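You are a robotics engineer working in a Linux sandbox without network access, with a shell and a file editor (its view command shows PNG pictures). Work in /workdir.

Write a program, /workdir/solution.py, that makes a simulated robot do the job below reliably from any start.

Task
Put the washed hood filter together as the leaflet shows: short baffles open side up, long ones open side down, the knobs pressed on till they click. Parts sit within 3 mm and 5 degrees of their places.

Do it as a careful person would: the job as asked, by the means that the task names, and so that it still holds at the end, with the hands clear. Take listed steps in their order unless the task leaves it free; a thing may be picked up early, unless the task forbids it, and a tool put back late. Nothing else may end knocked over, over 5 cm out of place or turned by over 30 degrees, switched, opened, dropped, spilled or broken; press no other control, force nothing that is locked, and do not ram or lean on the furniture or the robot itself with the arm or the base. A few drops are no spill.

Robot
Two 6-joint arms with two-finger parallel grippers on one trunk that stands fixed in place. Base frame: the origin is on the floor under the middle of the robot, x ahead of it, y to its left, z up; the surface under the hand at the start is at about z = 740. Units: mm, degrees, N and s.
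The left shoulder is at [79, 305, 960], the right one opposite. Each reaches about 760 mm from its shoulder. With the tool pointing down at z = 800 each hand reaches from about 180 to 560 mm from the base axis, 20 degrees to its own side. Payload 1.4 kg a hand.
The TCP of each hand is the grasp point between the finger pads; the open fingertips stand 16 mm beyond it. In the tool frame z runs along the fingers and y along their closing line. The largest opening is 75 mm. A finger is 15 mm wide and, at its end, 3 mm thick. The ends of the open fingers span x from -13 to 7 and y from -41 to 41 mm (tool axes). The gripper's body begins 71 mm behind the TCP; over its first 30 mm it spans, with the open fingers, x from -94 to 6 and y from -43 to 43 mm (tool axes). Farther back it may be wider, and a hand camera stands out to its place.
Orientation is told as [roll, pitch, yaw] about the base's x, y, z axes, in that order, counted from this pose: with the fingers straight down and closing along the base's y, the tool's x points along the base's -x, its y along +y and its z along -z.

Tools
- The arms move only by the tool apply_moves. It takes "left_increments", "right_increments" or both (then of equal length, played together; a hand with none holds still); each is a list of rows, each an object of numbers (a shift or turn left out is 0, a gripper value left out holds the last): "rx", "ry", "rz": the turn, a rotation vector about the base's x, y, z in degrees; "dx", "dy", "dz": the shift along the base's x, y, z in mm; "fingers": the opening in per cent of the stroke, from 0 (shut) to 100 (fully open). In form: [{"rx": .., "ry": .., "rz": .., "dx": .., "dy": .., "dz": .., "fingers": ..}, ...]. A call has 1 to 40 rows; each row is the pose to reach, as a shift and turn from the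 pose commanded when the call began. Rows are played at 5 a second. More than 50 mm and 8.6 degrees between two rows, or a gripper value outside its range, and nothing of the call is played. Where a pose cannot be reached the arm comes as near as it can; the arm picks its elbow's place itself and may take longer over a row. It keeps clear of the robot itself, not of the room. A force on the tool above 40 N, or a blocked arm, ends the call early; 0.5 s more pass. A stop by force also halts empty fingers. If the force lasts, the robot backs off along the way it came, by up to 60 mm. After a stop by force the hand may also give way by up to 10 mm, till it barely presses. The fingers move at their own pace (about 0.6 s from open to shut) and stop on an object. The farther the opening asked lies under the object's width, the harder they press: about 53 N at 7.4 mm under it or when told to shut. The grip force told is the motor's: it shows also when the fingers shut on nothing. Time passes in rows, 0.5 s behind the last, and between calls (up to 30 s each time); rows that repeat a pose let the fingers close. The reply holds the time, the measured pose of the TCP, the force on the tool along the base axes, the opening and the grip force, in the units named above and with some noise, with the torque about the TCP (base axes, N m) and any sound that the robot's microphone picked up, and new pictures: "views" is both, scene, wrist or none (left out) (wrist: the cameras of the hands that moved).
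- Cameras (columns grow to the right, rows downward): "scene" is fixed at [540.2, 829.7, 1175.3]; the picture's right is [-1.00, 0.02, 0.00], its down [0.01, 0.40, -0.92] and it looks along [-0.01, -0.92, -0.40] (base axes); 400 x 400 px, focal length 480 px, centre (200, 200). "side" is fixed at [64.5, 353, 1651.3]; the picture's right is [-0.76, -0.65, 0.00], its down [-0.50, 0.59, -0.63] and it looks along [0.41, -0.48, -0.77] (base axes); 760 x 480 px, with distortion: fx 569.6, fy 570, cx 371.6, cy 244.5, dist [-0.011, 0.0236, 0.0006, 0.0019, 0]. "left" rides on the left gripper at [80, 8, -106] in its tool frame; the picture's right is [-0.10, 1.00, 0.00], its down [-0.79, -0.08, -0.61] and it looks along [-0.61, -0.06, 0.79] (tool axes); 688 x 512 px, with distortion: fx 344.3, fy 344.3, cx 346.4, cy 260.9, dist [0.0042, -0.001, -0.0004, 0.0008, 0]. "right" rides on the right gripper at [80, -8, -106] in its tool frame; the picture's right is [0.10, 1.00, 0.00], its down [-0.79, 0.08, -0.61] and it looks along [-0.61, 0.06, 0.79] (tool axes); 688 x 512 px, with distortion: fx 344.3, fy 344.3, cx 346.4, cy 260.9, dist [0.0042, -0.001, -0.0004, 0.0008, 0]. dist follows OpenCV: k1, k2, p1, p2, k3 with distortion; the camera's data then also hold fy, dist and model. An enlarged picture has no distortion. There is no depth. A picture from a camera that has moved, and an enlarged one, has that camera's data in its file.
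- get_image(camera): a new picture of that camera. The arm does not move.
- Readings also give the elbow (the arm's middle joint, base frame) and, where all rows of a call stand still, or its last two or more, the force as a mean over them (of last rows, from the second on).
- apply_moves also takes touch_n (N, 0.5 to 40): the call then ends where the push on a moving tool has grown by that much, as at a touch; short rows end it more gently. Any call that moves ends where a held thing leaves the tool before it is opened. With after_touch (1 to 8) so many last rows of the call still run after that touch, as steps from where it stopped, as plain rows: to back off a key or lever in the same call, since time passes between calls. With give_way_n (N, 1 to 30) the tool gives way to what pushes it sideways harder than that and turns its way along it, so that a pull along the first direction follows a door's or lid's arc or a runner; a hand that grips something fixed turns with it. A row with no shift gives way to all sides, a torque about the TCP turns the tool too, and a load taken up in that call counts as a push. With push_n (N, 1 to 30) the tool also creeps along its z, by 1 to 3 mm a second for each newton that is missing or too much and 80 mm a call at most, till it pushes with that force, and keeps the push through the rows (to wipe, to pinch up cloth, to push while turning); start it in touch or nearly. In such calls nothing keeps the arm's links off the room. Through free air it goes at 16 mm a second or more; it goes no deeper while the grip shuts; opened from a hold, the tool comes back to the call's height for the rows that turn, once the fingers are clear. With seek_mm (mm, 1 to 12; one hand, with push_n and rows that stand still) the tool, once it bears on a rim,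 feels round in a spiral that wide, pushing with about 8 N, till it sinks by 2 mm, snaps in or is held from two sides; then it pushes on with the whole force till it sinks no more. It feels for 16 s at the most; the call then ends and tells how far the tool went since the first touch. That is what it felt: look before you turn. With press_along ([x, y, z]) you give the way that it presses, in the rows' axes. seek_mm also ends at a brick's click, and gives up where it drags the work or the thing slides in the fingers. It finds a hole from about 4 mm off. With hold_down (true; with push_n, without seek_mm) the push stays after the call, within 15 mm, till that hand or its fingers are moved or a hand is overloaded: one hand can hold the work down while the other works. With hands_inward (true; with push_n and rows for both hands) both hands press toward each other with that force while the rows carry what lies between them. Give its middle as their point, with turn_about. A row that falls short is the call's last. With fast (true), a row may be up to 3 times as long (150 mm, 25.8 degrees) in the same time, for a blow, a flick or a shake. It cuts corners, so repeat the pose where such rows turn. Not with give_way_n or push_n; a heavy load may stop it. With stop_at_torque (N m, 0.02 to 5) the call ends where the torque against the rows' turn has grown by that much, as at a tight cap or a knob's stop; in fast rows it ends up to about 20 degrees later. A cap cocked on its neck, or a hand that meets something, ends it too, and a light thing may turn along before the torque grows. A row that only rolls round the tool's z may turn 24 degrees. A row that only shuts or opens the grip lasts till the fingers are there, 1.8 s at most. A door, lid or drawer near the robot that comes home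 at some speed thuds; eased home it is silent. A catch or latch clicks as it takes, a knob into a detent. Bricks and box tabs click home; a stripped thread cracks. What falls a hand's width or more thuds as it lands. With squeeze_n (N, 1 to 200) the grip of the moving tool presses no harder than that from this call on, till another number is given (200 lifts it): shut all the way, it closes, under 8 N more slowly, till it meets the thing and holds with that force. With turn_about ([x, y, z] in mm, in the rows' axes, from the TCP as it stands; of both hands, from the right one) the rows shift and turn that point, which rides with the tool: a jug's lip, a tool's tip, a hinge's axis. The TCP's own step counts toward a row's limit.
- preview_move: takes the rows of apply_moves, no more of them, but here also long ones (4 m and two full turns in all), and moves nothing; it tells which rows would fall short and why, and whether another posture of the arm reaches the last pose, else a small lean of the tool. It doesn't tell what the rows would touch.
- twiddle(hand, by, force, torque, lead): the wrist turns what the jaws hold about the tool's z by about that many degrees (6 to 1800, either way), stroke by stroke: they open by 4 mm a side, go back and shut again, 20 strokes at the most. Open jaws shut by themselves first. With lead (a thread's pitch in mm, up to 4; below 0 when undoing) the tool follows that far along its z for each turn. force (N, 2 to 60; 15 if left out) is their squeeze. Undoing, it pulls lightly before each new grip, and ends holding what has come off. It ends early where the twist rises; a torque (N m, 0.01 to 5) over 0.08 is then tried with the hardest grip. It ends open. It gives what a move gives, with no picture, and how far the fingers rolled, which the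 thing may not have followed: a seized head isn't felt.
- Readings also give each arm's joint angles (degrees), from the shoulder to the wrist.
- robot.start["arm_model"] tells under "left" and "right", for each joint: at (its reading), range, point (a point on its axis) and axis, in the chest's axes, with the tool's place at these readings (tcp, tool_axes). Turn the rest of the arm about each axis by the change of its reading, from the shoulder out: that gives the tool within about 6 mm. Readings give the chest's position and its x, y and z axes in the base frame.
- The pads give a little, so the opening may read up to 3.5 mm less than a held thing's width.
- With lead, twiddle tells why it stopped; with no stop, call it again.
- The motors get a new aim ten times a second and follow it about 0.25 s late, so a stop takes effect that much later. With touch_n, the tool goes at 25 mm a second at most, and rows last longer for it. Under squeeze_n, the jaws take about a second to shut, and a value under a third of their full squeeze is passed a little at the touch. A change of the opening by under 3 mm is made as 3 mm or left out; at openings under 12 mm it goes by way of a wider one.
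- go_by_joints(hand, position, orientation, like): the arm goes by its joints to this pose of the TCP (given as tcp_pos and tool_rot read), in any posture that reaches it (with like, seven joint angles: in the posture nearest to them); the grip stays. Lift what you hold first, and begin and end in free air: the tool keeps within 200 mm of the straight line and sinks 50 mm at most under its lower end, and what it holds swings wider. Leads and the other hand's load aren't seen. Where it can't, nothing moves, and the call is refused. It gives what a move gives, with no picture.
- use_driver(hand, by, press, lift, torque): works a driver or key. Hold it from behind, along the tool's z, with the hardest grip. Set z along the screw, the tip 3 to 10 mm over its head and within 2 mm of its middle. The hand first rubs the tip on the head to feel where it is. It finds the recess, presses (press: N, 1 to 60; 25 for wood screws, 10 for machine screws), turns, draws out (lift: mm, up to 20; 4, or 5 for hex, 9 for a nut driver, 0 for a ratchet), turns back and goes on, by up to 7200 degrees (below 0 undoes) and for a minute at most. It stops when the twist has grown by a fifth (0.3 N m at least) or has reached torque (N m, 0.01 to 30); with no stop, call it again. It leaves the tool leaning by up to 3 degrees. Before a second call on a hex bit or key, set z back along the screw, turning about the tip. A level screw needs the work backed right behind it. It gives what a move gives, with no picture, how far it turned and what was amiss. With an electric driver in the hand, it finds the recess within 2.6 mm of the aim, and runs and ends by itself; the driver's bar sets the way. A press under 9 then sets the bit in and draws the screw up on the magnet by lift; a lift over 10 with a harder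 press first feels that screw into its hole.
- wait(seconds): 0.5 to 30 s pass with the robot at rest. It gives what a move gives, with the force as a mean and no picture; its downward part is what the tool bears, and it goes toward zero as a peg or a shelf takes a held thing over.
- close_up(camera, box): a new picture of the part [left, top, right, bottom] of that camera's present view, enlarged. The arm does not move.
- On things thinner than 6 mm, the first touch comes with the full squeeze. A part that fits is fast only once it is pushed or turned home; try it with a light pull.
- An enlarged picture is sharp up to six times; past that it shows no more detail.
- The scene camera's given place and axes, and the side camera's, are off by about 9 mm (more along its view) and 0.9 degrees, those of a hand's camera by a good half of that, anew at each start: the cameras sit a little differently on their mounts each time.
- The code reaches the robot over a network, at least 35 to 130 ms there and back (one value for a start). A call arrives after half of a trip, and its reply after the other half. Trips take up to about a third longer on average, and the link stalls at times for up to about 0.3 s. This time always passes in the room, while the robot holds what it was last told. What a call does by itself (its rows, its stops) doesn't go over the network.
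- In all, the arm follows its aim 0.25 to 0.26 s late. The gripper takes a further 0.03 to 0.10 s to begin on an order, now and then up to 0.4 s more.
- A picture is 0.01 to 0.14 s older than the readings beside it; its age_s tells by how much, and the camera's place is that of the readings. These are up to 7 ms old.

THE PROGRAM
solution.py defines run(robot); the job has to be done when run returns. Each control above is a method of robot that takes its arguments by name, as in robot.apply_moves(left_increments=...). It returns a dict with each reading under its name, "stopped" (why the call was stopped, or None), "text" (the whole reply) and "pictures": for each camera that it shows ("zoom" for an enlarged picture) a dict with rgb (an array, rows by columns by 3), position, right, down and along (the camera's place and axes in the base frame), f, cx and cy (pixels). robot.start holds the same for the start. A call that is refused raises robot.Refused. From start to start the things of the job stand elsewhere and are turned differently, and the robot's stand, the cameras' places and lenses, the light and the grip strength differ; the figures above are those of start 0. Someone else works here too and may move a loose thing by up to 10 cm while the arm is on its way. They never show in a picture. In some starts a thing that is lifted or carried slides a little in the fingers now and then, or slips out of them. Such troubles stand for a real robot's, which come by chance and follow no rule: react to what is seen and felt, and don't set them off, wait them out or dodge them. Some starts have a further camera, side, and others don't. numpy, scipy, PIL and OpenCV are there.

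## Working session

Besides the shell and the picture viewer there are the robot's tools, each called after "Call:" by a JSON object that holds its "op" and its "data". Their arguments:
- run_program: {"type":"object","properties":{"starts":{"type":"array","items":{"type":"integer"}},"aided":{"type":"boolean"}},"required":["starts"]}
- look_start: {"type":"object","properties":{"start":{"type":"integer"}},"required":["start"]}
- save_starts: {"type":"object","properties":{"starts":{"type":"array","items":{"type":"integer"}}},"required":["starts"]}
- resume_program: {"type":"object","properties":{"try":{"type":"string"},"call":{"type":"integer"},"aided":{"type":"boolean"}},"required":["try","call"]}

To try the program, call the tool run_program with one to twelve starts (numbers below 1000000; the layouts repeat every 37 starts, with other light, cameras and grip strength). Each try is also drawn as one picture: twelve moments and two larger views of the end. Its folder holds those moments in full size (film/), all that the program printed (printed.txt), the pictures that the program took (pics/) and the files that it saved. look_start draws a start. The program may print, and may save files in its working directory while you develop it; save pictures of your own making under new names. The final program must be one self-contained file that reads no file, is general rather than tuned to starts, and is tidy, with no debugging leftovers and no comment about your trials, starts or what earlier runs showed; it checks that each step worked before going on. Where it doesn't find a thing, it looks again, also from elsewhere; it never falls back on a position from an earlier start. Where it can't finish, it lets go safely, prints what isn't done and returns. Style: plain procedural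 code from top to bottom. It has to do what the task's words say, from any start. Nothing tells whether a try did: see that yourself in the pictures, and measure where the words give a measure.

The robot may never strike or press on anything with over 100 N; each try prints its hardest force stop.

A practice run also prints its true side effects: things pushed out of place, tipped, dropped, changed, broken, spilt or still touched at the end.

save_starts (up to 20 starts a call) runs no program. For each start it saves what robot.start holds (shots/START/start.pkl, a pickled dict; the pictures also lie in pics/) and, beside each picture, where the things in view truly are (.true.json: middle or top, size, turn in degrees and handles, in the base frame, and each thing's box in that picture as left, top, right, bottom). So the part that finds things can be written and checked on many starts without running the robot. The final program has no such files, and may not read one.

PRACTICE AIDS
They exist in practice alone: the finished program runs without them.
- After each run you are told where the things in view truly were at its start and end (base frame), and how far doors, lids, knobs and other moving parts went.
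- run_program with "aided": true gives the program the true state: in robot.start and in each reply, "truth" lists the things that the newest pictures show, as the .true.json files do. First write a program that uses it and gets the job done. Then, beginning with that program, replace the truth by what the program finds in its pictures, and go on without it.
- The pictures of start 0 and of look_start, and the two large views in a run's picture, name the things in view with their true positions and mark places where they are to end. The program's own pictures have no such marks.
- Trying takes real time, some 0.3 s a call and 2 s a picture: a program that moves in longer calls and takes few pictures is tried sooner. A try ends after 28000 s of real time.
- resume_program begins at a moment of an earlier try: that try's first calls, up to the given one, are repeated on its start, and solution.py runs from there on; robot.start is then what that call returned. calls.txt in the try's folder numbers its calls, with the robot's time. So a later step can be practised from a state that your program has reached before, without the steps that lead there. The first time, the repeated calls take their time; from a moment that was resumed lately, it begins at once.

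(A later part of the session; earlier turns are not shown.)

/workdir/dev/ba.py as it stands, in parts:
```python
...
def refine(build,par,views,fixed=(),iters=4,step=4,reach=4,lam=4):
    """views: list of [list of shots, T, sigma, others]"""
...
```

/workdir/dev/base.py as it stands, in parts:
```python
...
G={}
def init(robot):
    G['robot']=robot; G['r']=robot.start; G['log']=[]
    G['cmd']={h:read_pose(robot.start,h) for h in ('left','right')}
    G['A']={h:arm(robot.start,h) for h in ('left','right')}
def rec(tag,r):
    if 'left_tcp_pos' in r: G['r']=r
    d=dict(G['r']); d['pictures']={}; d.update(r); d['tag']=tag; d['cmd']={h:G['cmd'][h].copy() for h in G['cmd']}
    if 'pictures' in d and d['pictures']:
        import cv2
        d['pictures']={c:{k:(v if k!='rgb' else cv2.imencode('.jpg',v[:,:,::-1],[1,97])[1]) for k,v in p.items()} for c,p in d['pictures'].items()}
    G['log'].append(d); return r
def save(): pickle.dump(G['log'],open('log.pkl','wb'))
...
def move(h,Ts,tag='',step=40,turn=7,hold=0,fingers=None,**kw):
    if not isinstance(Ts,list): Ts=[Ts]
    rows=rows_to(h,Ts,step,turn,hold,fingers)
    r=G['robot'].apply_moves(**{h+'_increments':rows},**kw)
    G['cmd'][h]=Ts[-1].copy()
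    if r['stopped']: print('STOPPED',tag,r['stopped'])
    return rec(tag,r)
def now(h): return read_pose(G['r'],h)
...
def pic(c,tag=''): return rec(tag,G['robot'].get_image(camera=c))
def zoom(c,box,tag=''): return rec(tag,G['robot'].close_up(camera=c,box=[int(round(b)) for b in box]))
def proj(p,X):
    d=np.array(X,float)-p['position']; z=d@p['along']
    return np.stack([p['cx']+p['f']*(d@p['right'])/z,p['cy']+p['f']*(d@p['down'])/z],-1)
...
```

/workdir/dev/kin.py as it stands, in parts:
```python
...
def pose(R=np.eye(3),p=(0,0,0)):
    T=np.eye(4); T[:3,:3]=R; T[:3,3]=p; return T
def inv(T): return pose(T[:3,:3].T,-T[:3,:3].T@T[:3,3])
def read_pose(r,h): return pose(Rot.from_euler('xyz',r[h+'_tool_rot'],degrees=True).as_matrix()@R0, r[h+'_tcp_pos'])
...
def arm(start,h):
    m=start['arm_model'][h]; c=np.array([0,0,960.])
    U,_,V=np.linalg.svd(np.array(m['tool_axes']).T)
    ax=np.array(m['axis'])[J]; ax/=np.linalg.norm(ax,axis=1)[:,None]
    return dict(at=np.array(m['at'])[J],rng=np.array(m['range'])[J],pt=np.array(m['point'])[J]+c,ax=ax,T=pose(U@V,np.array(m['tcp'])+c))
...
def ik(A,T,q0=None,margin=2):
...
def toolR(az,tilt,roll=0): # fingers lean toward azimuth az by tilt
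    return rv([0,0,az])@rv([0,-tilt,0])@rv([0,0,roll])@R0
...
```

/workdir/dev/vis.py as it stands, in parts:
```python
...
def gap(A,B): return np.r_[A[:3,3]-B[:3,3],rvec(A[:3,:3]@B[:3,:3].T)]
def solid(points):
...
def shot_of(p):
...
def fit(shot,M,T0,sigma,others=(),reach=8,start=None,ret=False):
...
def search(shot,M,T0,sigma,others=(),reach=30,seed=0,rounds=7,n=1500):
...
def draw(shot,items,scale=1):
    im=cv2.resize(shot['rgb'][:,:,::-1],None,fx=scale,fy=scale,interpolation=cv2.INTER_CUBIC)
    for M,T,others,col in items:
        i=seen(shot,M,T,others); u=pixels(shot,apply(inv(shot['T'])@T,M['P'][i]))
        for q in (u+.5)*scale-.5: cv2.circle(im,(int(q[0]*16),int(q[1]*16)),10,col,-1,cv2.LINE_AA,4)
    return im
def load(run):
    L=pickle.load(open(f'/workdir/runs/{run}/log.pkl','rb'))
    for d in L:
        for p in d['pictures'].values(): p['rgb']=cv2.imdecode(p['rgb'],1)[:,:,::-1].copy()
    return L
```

```bash
cd /workdir/dev; cat > fr2.py <<'E'
from vis import *
L=pickle.load(open(f'/workdir/runs/005_start3/log.pkl','rb')); h='left'; A=arm(L[0],h); qp=None
for d in L[1:]:
    q0=np.array(d[h+'_joint angles'])[J]; q,_=ik(A,read_pose(d,h),q0,margin=-5); qc,_=ik(A,d['cmd'][h],q0,margin=-5)
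    if qp is None: qp=qc
    print(d['tag'][:9],np.sign(np.round(qc-qp,2)).astype(int)[0],qc-q,gap(read_pose(d,h),d['cmd'][h])[:3].round(1),d[h+'_width'] if d['tag']=='fing' else ''); qp=qc
E
python3 fr2.py
```

```text
go 0 [ 0.03  0.32 -0.27 -0.43  0.13  0.31] [-2.4  1.   0.7] 
wait 0 [ 0.03  0.32 -0.25 -0.45  0.13  0.31] [-2.4  1.   0.8] 
wait 0 [ 0.02  0.31 -0.24 -0.46  0.13  0.3 ] [-2.4  0.9  0.8] 
wait 0 [ 0.13  0.29 -0.2  -0.47  0.13  0.3 ] [-2.   1.8  0.8] 
wait 0 [ 0.07  0.3  -0.24 -0.44  0.15  0.34] [-2.2  1.3  0.7] 
wait 0 [ 0.06  0.27 -0.17 -0.48  0.15  0.34] [-2.1  1.2  0.8] 
wait 0 [ 0.06  0.27 -0.17 -0.48  0.15  0.34] [-2.1  1.2  0.8] 
step 1 [ 0.2   0.55 -0.25  0.27  0.4   0.24] [1.1 0.5 3.8] 
step 1 [ 0.24  0.35  0.26 -0.06  0.28  0.24] [2.1 0.8 4.4] 
step 1 [0.16 0.26 0.22 0.12 0.09 0.15] [2.4 0.5 3.6] 
step 1 [ 0.15  0.29  0.12  0.26 -0.03  0.03] [2.6 0.5 3.5] 
step 1 [ 0.02  0.34 -0.16  0.55  0.11  0.33] [ 1.9 -0.6  2.7] 
step 1 [ 0.14  0.41 -0.07  0.    0.29  0.16] [0.6 0.3 3.1] 
step -1 [ 0.09  0.2  -0.01 -0.43  0.12 -0.04] [-1.2  0.9  1.1] 
step -1 [-0.02  0.05 -0.12 -0.29 -0.18 -0.3 ] [-1.5  0.7 -0.5] 
step -1 [-0.12 -0.16 -0.18 -0.31 -0.38 -0.32] [-2.4  0.7 -2.6] 
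step -1 [-0.15 -0.23 -0.37 -0.18 -0.16 -0.24] [-3.3  0.1 -4.2] 
step -1 [-0.22 -0.04 -0.53  0.17 -0.29 -0.04] [-2.4 -0.4 -3. ] 
step -1 [-0.23 -0.24 -0.21 -0.21 -0.38 -0.4 ] [-2.6 -0.4 -3.5] 
step -1 [-0.11 -0.38 -0.28 -0.37 -0.16 -0.34] [-3.6  0.5 -5.4] 
step -1 [-0.15 -0.32 -0.2  -0.36 -0.29 -0.14] [-3.1  0.4 -4.4] 
step -1 [-0.19 -0.18 -0.28  0.14 -0.11 -0.04] [-1.6 -1.  -3. ] 
step -1 [-0.14 -0.25 -0.02 -0.34 -0.25 -0.03] [-2.   0.  -2.8] 
step -1 [-0.06 -0.28 -0.37 -0.29 -0.21 -0.25] [-3.3  1.  -5.1] 
step -1 [-0.21 -0.31 -0.27 -0.36 -0.43 -0.18] [-3.3  0.3 -4.9] 
step 1 [-0.01 -0.14 -0.19  0.08  0.03  0.08] [-0.9  0.1 -2.2] 
step 1 [ 0.11  0.07 -0.31  0.4  -0.14  0.15] [ 0.6  1.4 -0.5] 
step 1 [ 0.04  0.13 -0.15  0.16 -0.02  0.06] [0.2 0.4 0.5] 
step 1 [ 0.11  0.25 -0.23  0.39  0.08 -0.04] [1.  0.4 1.5] 
step 1 [ 0.11  0.39 -0.04  0.31  0.16  0.33] [1.9 0.2 3.7] 
step 1 [ 0.22  0.44 -0.21  0.45  0.11  0.31] [2.  1.3 3.3] 
step 1 [ 0.21  0.53 -0.37  0.31  0.08  0.15] [0.9 1.6 3. ] 
step 1 [ 0.32  0.58 -0.35  0.58  0.4   0.44] [2.1 1.4 3.8] 
step 1 [ 0.3   0.51 -0.3   0.53  0.16  0.2 ] [2.2 1.7 3.4] 
step 1 [ 0.14  0.6  -0.44  0.56  0.11  0.11] [1.4 0.5 3.5] 
step 1 [ 0.12  0.53 -0.22  0.24  0.22  0.39] [1.  0.4 3.6] 
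step 1 [-0.01  0.41  0.02 -0.2  -0.01 -0.09] [ 0.1 -0.2  3.4] 
step -1 [-0.05  0.28 -0.21 -0.3  -0.12 -0.07] [-1.7  0.5  1. ] 
step -1 [-0.07  0.07 -0.1  -0.37 -0.31 -0.  ] [-1.7  0.9 -0.2] 
step -1 [-0.15 -0.09 -0.13 -0.11 -0.13 -0.02] [-1.6 -0.4 -1.6] 
step -1 [-0.18 -0.13 -0.21  0.16 -0.27 -0.34] [-1.  -0.8 -2. ] 
step -1 [-0.22 -0.27 -0.35 -0.04 -0.42 -0.07] [-2.6  0.1 -4.2] 
step -1 [-0.1  -0.33 -0.33 -0.24 -0.14  0.02] [-3.3  0.7 -5. ] 
dither1_6 1 [ 0.05 -0.06 -0.11 -0.03  0.01  0.11] [-0.6  0.7 -1.1] 
dither1_6 1 [ 0.05  0.01 -0.3   0.15  0.03 -0.01] [-0.7  0.7 -1.4] 
dither1_6 -1 [ 0.06 -0.18  0.19  0.08  0.04  0.06] [ 1.   0.1 -0.4] 
dither1_6 1 [ 0.09  0.16 -0.3   0.22  0.12  0.16] [-0.2  0.7 -0. ] 
dither1_6 1 [-0.08  0.12 -0.24  0.06 -0.08  0.07] [-0.9 -0.1 -0.2] 
dither1_6 -1 [-0.06  0.01 -0.11  0.07  0.01  0.09] [-0.5 -0.4 -0.4] 
dither2_6 1 [ 0.06  0.13 -0.44  0.26 -0.09  0.2 ] [-0.7  1.3 -0.9] 
dither2_6 1 [-0.07  0.1  -0.37  0.24 -0.23  0.14] [-0.7  0.4 -0.8] 
dither2_6 1 [-0.03  0.02 -0.12 -0.15 -0.13  0.2 ] [-1.1  0.7 -0.7] 
dither2_6 -1 [-0.15 -0.01 -0.33  0.41  0.08  0.2 ] [-0.5 -1.3 -1.4] 
dither2_6 1 [ 0.1   0.2  -0.39  0.15  0.26  0.15] [-0.9  0.6 -0.3] 
dither2_6 1 [-0.15 -0.06 -0.05  0.2  -0.13  0.05] [ 0.  -1.  -0.5] 
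dither1_1 -1 [ 0.08 -0.02 -0.32  0.2   0.01  0.01] [-0.6  0.9 -1.6] 
dither1_1 -1 [ 0.03  0.23 -0.15 -0.02  0.15  0.1 ] [-0.4  0.   1.1] 
dither1_1 -1 [-0.05  0.21 -0.3  -0.11 -0.    0.1 ] [-1.7  0.2  0. ] 
dither1_1 1 [ 0.12  0.07 -0.31  0.08  0.12 -0.03] [-0.8  1.1 -1. ] 
dither1_1 1 [ 0.02  0.03  0.17 -0.37  0.06  0.07] [-0.5  0.3  0.7] 
dither1_1 -1 [ 0.07  0.1   0.31 -0.45  0.22  0.08] [-0.   0.1  1.9] 
plain -1 [-0.03  0.48 -0.43  0.17  0.46 -0.03] [-1.  -1.3  1.9] 
after 0 [-0.05  0.46 -0.32  0.08  0.45 -0.05] [-0.9 -1.5  2.2] 
plain 1 [ 0.11 -0.21  0.67 -0.14 -0.08 -0.06] [2.7 0.2 1.7] 
after 0 [ 0.11 -0.24  0.62 -0.07 -0.08 -0.06] [2.7 0.2 1.3] 
plain 1 [ 0.15  0.48 -0.35 -0.32 -0.25 -0.34] [-1.4  2.5  1.9] 
after 0 [ 0.19  0.52 -0.35 -0.32 -0.14 -0.13] [-1.3  2.7  2.2] 
plain -1 [-0.17 -0.03 -0.25 -0.16 -0.19  0.21] [-2.2 -0.1 -1.9] 
after 0 [-0.19 -0.04 -0.08 -0.24 -0.28  0.12] [-1.7 -0.3 -1.1] 
plain 1 [ 0.27  0.69 -0.05  0.5   0.1   0.38] [3.6 1.2 6.4] 
after 0 [ 0.21  0.73 -0.23  0.65  0.12  0.42] [3.2 0.8 5.9] 
plain -1 [-0.13  0.38  0.15 -0.09 -0.05  0.13] [ 0.8 -1.3  4. ] 
after 0 [-0.04  0.29  0.26 -0.21 -0.03  0.1 ] [ 0.9 -0.6  3.7] 
plain 1 [ 0.1  -0.6  -0.1  -0.47 -0.37  0.05] [-2.6  3.2 -6.5] 
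after 0 [ 0.11 -0.5  -0.26 -0.27 -0.3   0.08] [-2.5  3.1 -6.3] 
plain -1 [-0.03 -0.1   0.35 -0.33  0.2  -0.31] [-0.  -1.1  0.6] 
after 0 [-0.02 -0.09  0.25 -0.25  0.21 -0.31] [-0.1 -1.   0.3] 
fing 0 [-0.02 -0.09  0.25 -0.25  0.21 -0.31] [-0.1 -1.   0.3] 74.9
fing 0 [ 0.   -0.13 -0.05 -0.24  0.11 -0.18] [-1.5  0.1 -1.8] 60.0
fing 0 [-0.07 -0.02 -0.26  0.02 -0.03 -0.13] [-1.4 -0.2 -1.6] 45.1
fing 0 [-0.06 -0.13  0.08 -0.44 -0.1  -0.24] [-1.6  0.2 -1.3] 34.1
fing 0 [-0.07 -0.15  0.11 -0.37 -0.19 -0.16] [-1.2  0.2 -1.2] 23.0
fing 0 [ 0.02 -0.09 -0.01 -0.24  0.05 -0.23] [-1.1  0.3 -1.2] 7.9
fing 0 [-0.01 -0.12  0.05 -0.29 -0.02 -0.18] [-1.1  0.2 -1.2] 0.0
```

```bash
cd /workdir; cat > solution.py <<'E'
import sys; sys.path.insert(0,'/workdir/dev')
from base import *
def zat(c,p,X,w,tag):
    u=proj(p,X); H,W=p['rgb'].shape[:2]; hh=w*H/W; u=np.clip(u,[w,hh],[W-w,H-hh]); zoom(c,[u[0]-w,u[1]-hh,u[0]+w,u[1]+hh],tag)
def run(robot):
    init(robot); rec('start',robot.start); tr=robot.start['truth']
    get=lambda n:[t for t in tr if t['name']==n]
    P=robot.start['pictures']
    zat('scene',P['scene'],(now('left')@[-20,0,-30,1])[:3],75,'fscene')
    for h in ('left','right'): zoom(h,[230,170,470,350],'fown'+h)
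    def look(h,X,az,t,ro,dist,w,tag):
        R=toolR(az,t,ro); aim=R@np.array([-.3,0,.95]); p=np.array(X)-aim*dist-R@[80,0,-106]; p[2]=max(p[2],815)
        T=pose(R,p); q,e=ik(G['A'][h],T)
        if e>.5: print('skip',tag,az,t); return
        r=move(h,T,tag,views='wrist'); zat(h,r['pictures'][h],X,w,'zoom'+tag)
    k=get('black snap knob')[1]['centre']; b=get('clamp bar')[1]['centre']; lb=get('long baffle')[0]['centre']; sb=get('short baffle')[1]['centre']
    for az,t in ((0,0),(0,35),(50,42),(-50,25)): look('right',k,az,t,0,170,60,'knob')
    for az,t in ((0,10),(70,35),(-60,30)): look('right',np.array(lb)+[0,-70*np.sign(az),0],az,t,0,190,90,'long')
    move('right',pose(toolR(0,10),[330,-330,930]),'home')
    for az,t in ((0,10),(70,35),(-60,30)): look('left',np.array(sb)+[0,-60*np.sign(az),0],az,t,0,190,90,'short')
    move('left',pose(toolR(0,10),[330,300,900]),'home')
    for az,t,dy,w in ((0,0,0,130),(0,35,0,130),(-70,30,120,70),(-80,5,40,120),(0,10,130,70)): look('left',np.array(b)+[0,dy,0],az,t,0,200,w,'bar')
    move('left',pose(toolR(0,10),[330,330,930]),'home')
    move('right',pose(toolR(0,0),[380,-60,900]),'target')
    R=toolR(-90,55); p=np.array([380,-60,900])-R@np.array([-.3,0,.95])*230-R@[80,0,-106]; print(ik(G['A']['left'],pose(R,p)))
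    r=move('left',pose(R,p),'side',views='wrist'); zat('left',r['pictures']['left'],[385,-60,905],90,'zoomside')
    move('right',pose(toolR(90,0),[380,-60,900]),'target',fingers=30)
    r=pic('left','side'); zat('left',r['pictures']['left'],[385,-60,905],90,'zoomside')
    save()
E
```

```text
(no output)
```

Call:
{"op": "run_program", "data": {"starts": [15], "aided": true}}

```text
start 15: the program ran to its end; ended at 53 s after 42 calls; force stops 0; side effects: none; picture: runs/006_start15/film.png
truly, at the start (base frame, mm): filter frame middle [524.0, 114.0, 763.0], turned -88.0 degrees; short baffle middle [335.0, 435.0, 750.0], turned 5.0 degrees; short baffle middle [397.0, 443.0, 750.0], turned 3.0 degrees; short baffle middle [461.0, 443.0, 750.0], turned 5.0 degrees; short baffle middle [523.0, 451.0, 750.0], turned 3.0 degrees; short baffle middle [586.0, 452.0, 750.0], turned 5.0 degrees; long baffle middle [387.0, -265.0, 750.0], turned 9.0 degrees; long baffle middle [448.0, -250.0, 750.0], turned 11.0 degrees; long baffle middle [511.0, -242.0, 750.0], turned 9.0 degrees; long baffle middle [572.0, -227.0, 750.0], turned 11.0 degrees; clamp bar middle [297.0, 115.0, 762.0], turned -90.0 degrees; clamp bar middle [345.0, 115.0, 762.0], turned -90.0 degrees; black snap knob middle [310.0, -194.0, 754.0], turned -80.0 degrees; black snap knob middle [320.0, -247.0, 754.0], turned -80.0 degrees; black snap knob middle [329.0, -301.0, 754.0], turned -80.0 degrees; black snap knob middle [339.0, -354.0, 754.0], turned -80.0 degrees
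truly, at the end (base frame, mm): filter frame middle [524.0, 114.0, 763.0], turned -88.0 degrees; short baffle middle [335.0, 435.0, 750.0], turned 5.0 degrees; short baffle middle [397.0, 443.0, 750.0], turned 3.0 degrees; short baffle middle [461.0, 443.0, 750.0], turned 5.0 degrees; short baffle middle [523.0, 451.0, 750.0], turned 3.0 degrees; short baffle middle [586.0, 452.0, 750.0], turned 5.0 degrees; long baffle middle [387.0, -265.0, 750.0], turned 9.0 degrees; long baffle middle [448.0, -250.0, 750.0], turned 11.0 degrees; long baffle middle [511.0, -242.0, 750.0], turned 9.0 degrees; long baffle middle [572.0, -227.0, 750.0], turned 11.0 degrees; clamp bar middle [297.0, 115.0, 762.0], turned -90.0 degrees; clamp bar middle [345.0, 115.0, 762.0], turned -90.0 degrees; black snap knob middle [310.0, -194.0, 754.0], turned -80.0 degrees; black snap knob middle [320.0, -247.0, 754.0], turned -80.0 degrees; black snap knob middle [329.0, -301.0, 754.0], turned -80.0 degrees; black snap knob middle [339.0, -354.0, 754.0], turned -80.0 degrees
(array([ 27.02,  11.37, 104.25,  31.41,  43.13, -48.36]), np.float64(3.1892160720518687e-05))
```

```bash
cd /workdir/dev; python3 -c "
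from vis import *
L=load('006_start15'); z=[(i,d['tag'],d['pictures']['zoom']['rgb'][:,:,::-1]) for i,d in enumerate(L) if 'zoom' in d['pictures']]
print([(i,t) for i,t,_ in z])
f=[cv2.resize(np.clip(255*(a/255.)**.6,0,255).astype(np.uint8),(600,450)) for i,t,a in z if t[0]=='f' or 'side' in t]
f.append(cv2.resize([d for d in L if d['tag']=='side'][0]['pictures']['left']['rgb'][:,:,::-1],(600,450)))
cv2.imwrite('m.png',np.vstack([np.hstack(f[:3]),np.hstack(f[3:6])]))
f=[cv2.resize(a,(440,330),interpolation=cv2.INTER_AREA) for i,t,a in z if not(t[0]=='f' or 'side' in t)]
f+=[f[0]*0]*16
cv2.imwrite('m2.png',np.vstack([np.hstack(f[i:i+4]) for i in (0,4,8,12)]))
"
```

```text
[(1, 'fscene'), (2, 'fownleft'), (3, 'fownright'), (5, 'zoomknob'), (7, 'zoomknob'), (9, 'zoomknob'), (11, 'zoomknob'), (13, 'zoomlong'), (15, 'zoomlong'), (17, 'zoomlong'), (20, 'zoomshort'), (22, 'zoomshort'), (24, 'zoomshort'), (27, 'zoombar'), (29, 'zoombar'), (31, 'zoombar'), (33, 'zoombar'), (35, 'zoombar'), (39, 'zoomside'), (42, 'zoomside')]
```

View /workdir/dev/m.png

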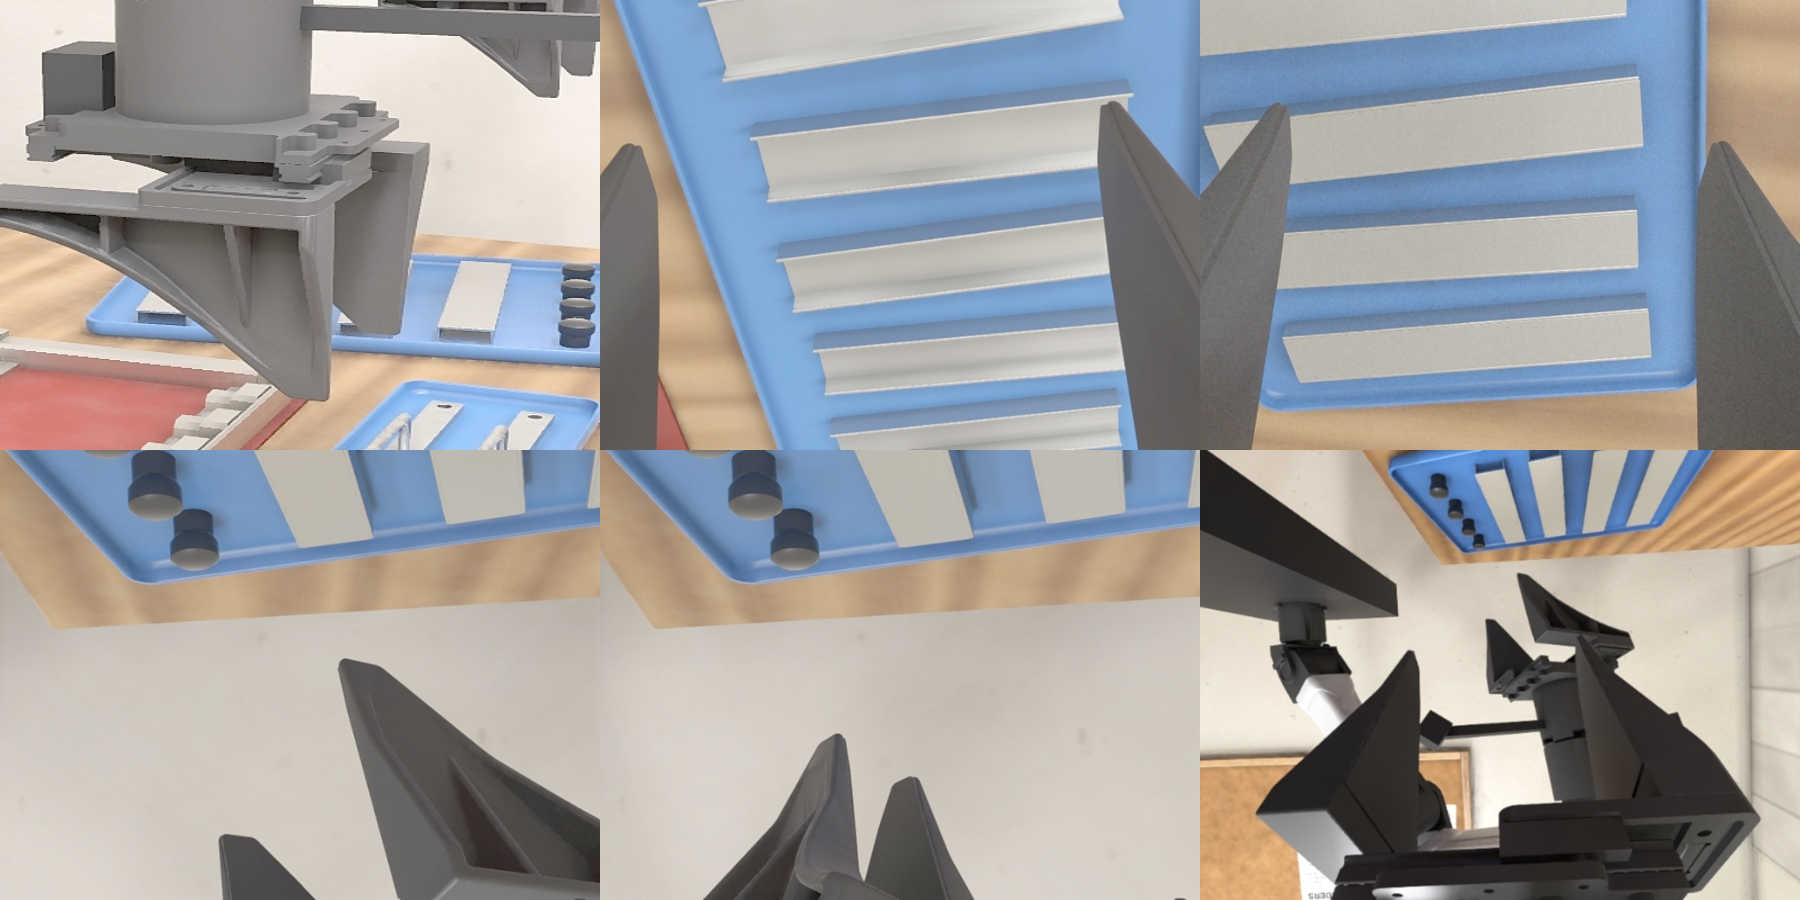

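View /workdir/dev/m2.png

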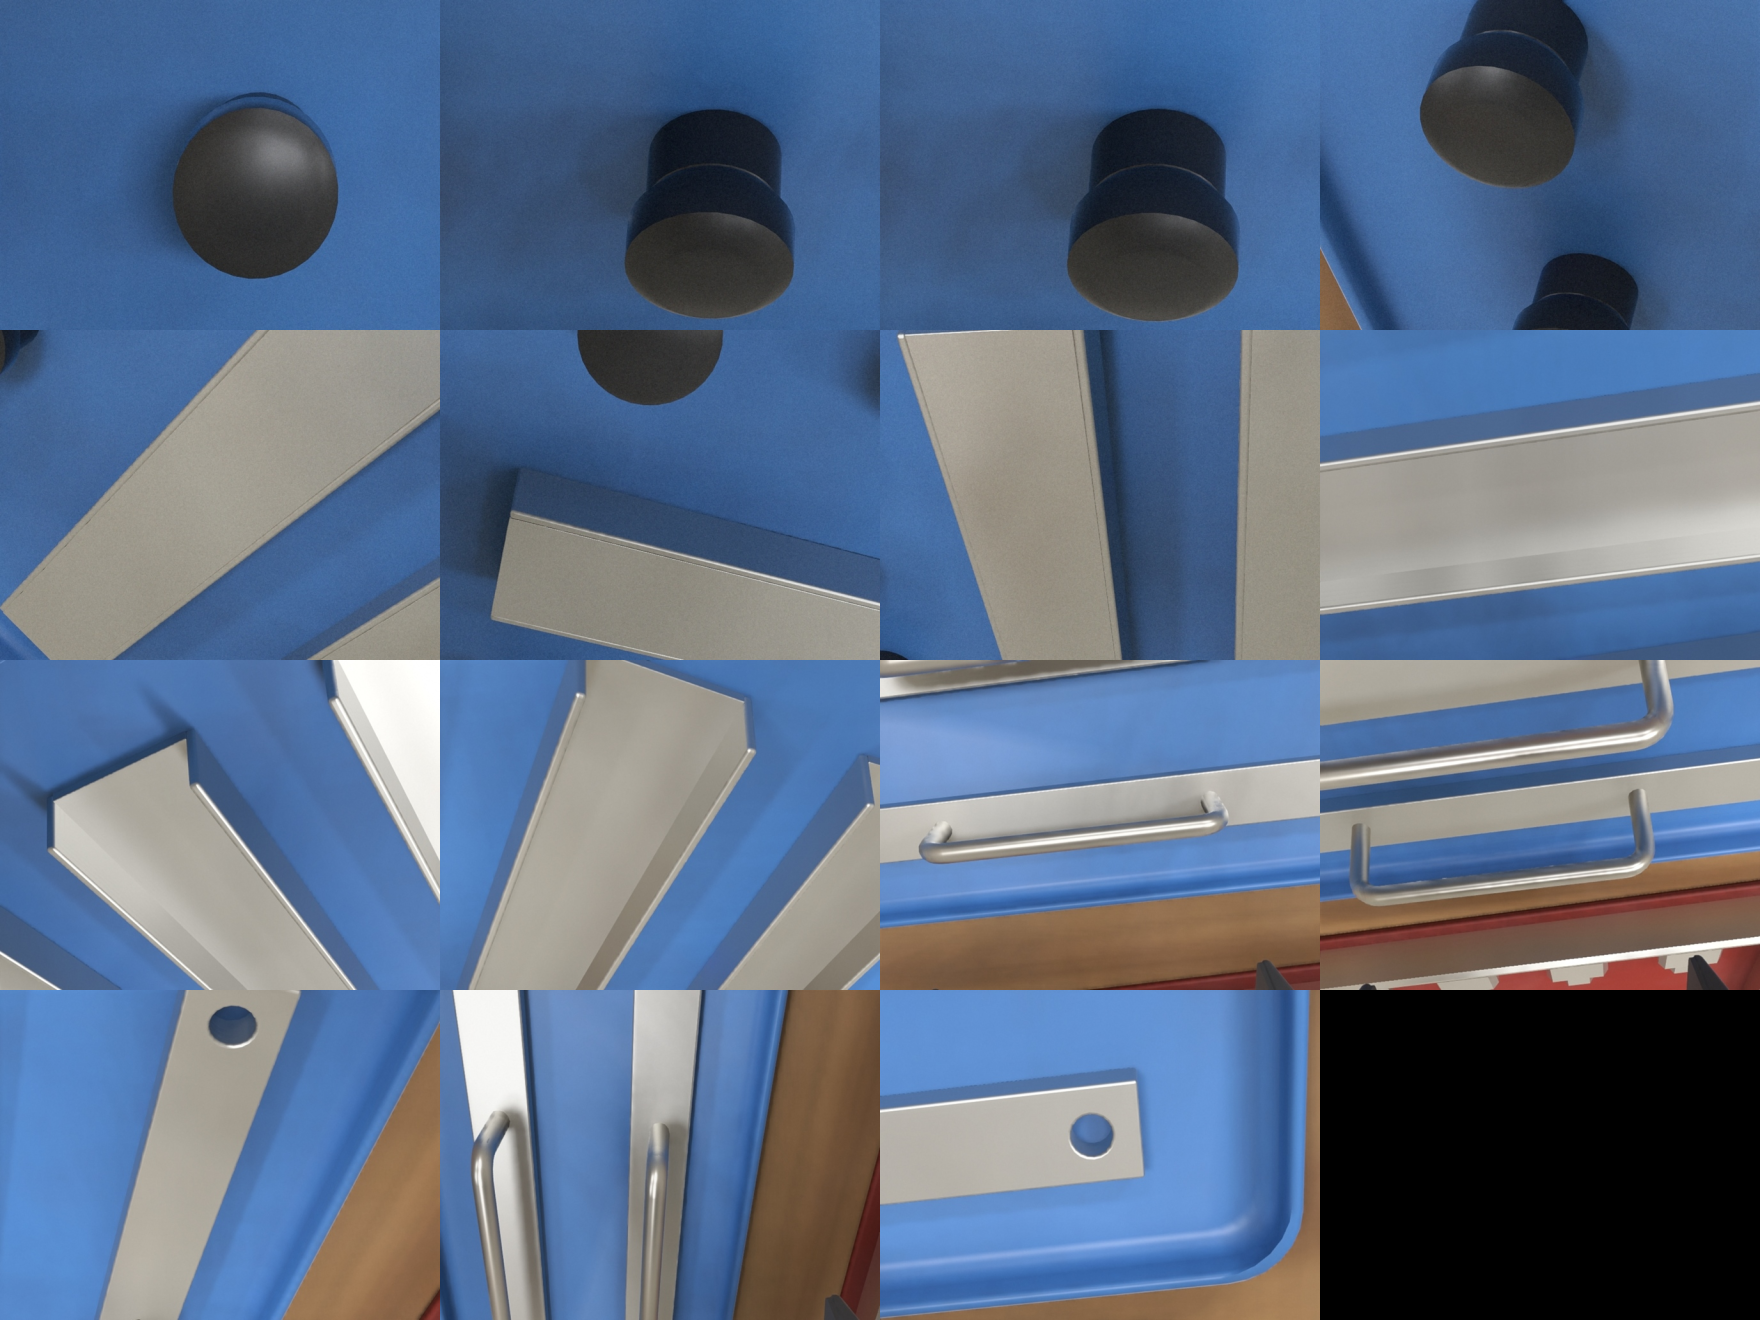

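```bash
cd /workdir/dev; cat > fing.py <<'E'
from vis import *
import ba, vis
GP=dict(xa=6,xa2=6.5,xb=-4,xb1=-17,xb2=-52,t0=2,t1=7,t2=17,yi=0,yi2=0,zt=16)
def finger_solids(v,w=75):
    g=type('o',(),v)
    return [solid([(x,s*(w/2+y),z) for x,y,z in [(g.xa,g.yi,g.zt),(g.xb,g.yi,g.zt),(g.xa,g.t0,g.zt),(g.xb,g.t0,g.zt),(g.xa2,g.yi2,-40),(g.xa2,g.t2,-40),(g.xb2,g.yi2,-40),(g.xb2,g.t0,-40)]]) for s in (-1,1)]
_m=vis.model
def fmodel(S,step=2):
    M=_m(S,step); k=M['P'][:,2]>-30
    return {a:(b if a=='solids' else b[k]) for a,b in M.items()}
if __name__=='__main__':
    ba.model=fmodel; views=[]; M=fmodel(finger_solids(GP))
    for i in range(20):
        st=pickle.load(open(f'../shots/{i}/start.pkl','rb'))
        for h in ('left','right'):
            s=shot_of(st['pictures'][h]); T0=read_pose(st,h)
            T=search(s,M,T0,[3.5,3.5,3.5,.5,.5,.5],reach=30); T,sc,H=fit(s,M,T0,[4,4,4,.6,.6,.6],start=T,reach=6)
            views.append([[s],T,[4,4,4,.6,.6,.6],(),T0,sc])
    print(np.array([v[5] for v in views]))
    par=ba.refine(finger_solids,GP,views,fixed=('zt','xa','xb1','t1','yi'),iters=8,step=2)
    D=np.array([gap(inv(v[4])@v[1],np.eye(4)) for v in views]); print(D.mean(0),D.std(0)); print(D[::2].mean(0),D[1::2].mean(0))
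    M=fmodel(finger_solids(par))
    cv2.imwrite('m.png',np.vstack([np.hstack([draw({**views[j][0][0],'rgb':np.uint8(255*(views[j][0][0]['rgb']/255)**.6)},[(M,views[j][1],(),(0,255,0))],2)[360:760,300:1100] for j in js]) for js in ((0,1),(6,9))]))
E
python3 fing.py
```

```text
[0.43 0.46 0.45 0.47 0.4  0.48 0.48 0.5  0.41 0.47 0.47 0.46 0.43 0.47 0.47 0.47 0.4  0.47 0.44 0.48 0.38 0.46 0.41 0.46 0.44 0.46 0.42 0.43 0.42 0.48 0.43 0.5  0.43
 0.45 0.44 0.46 0.38 0.45 0.42 0.5 ]
0 0.455 1.9
1 0.561 0.72
2 0.61 0.6
3 0.619 0.39
4 0.621 0.31
5 0.62 0.28
6 0.619 0.07
7 0.621 0.14
{'xa': 6, 'xa2': 6.46, 'xb': -6.55, 'xb1': -17, 'xb2': -54.79, 't0': 1.86, 't1': 7, 't2': 15.38, 'yi': 0, 'yi2': 1.8, 'zt': 16}
[ 0.61  0.22 -0.8  -0.05 -1.29 -0.06] [4.05 2.85 5.87 0.38 0.5  0.4 ]
[ 0.51  0.45 -1.72  0.06 -1.23  0.02] [ 0.72 -0.01  0.12 -0.16 -1.36 -0.13]
```

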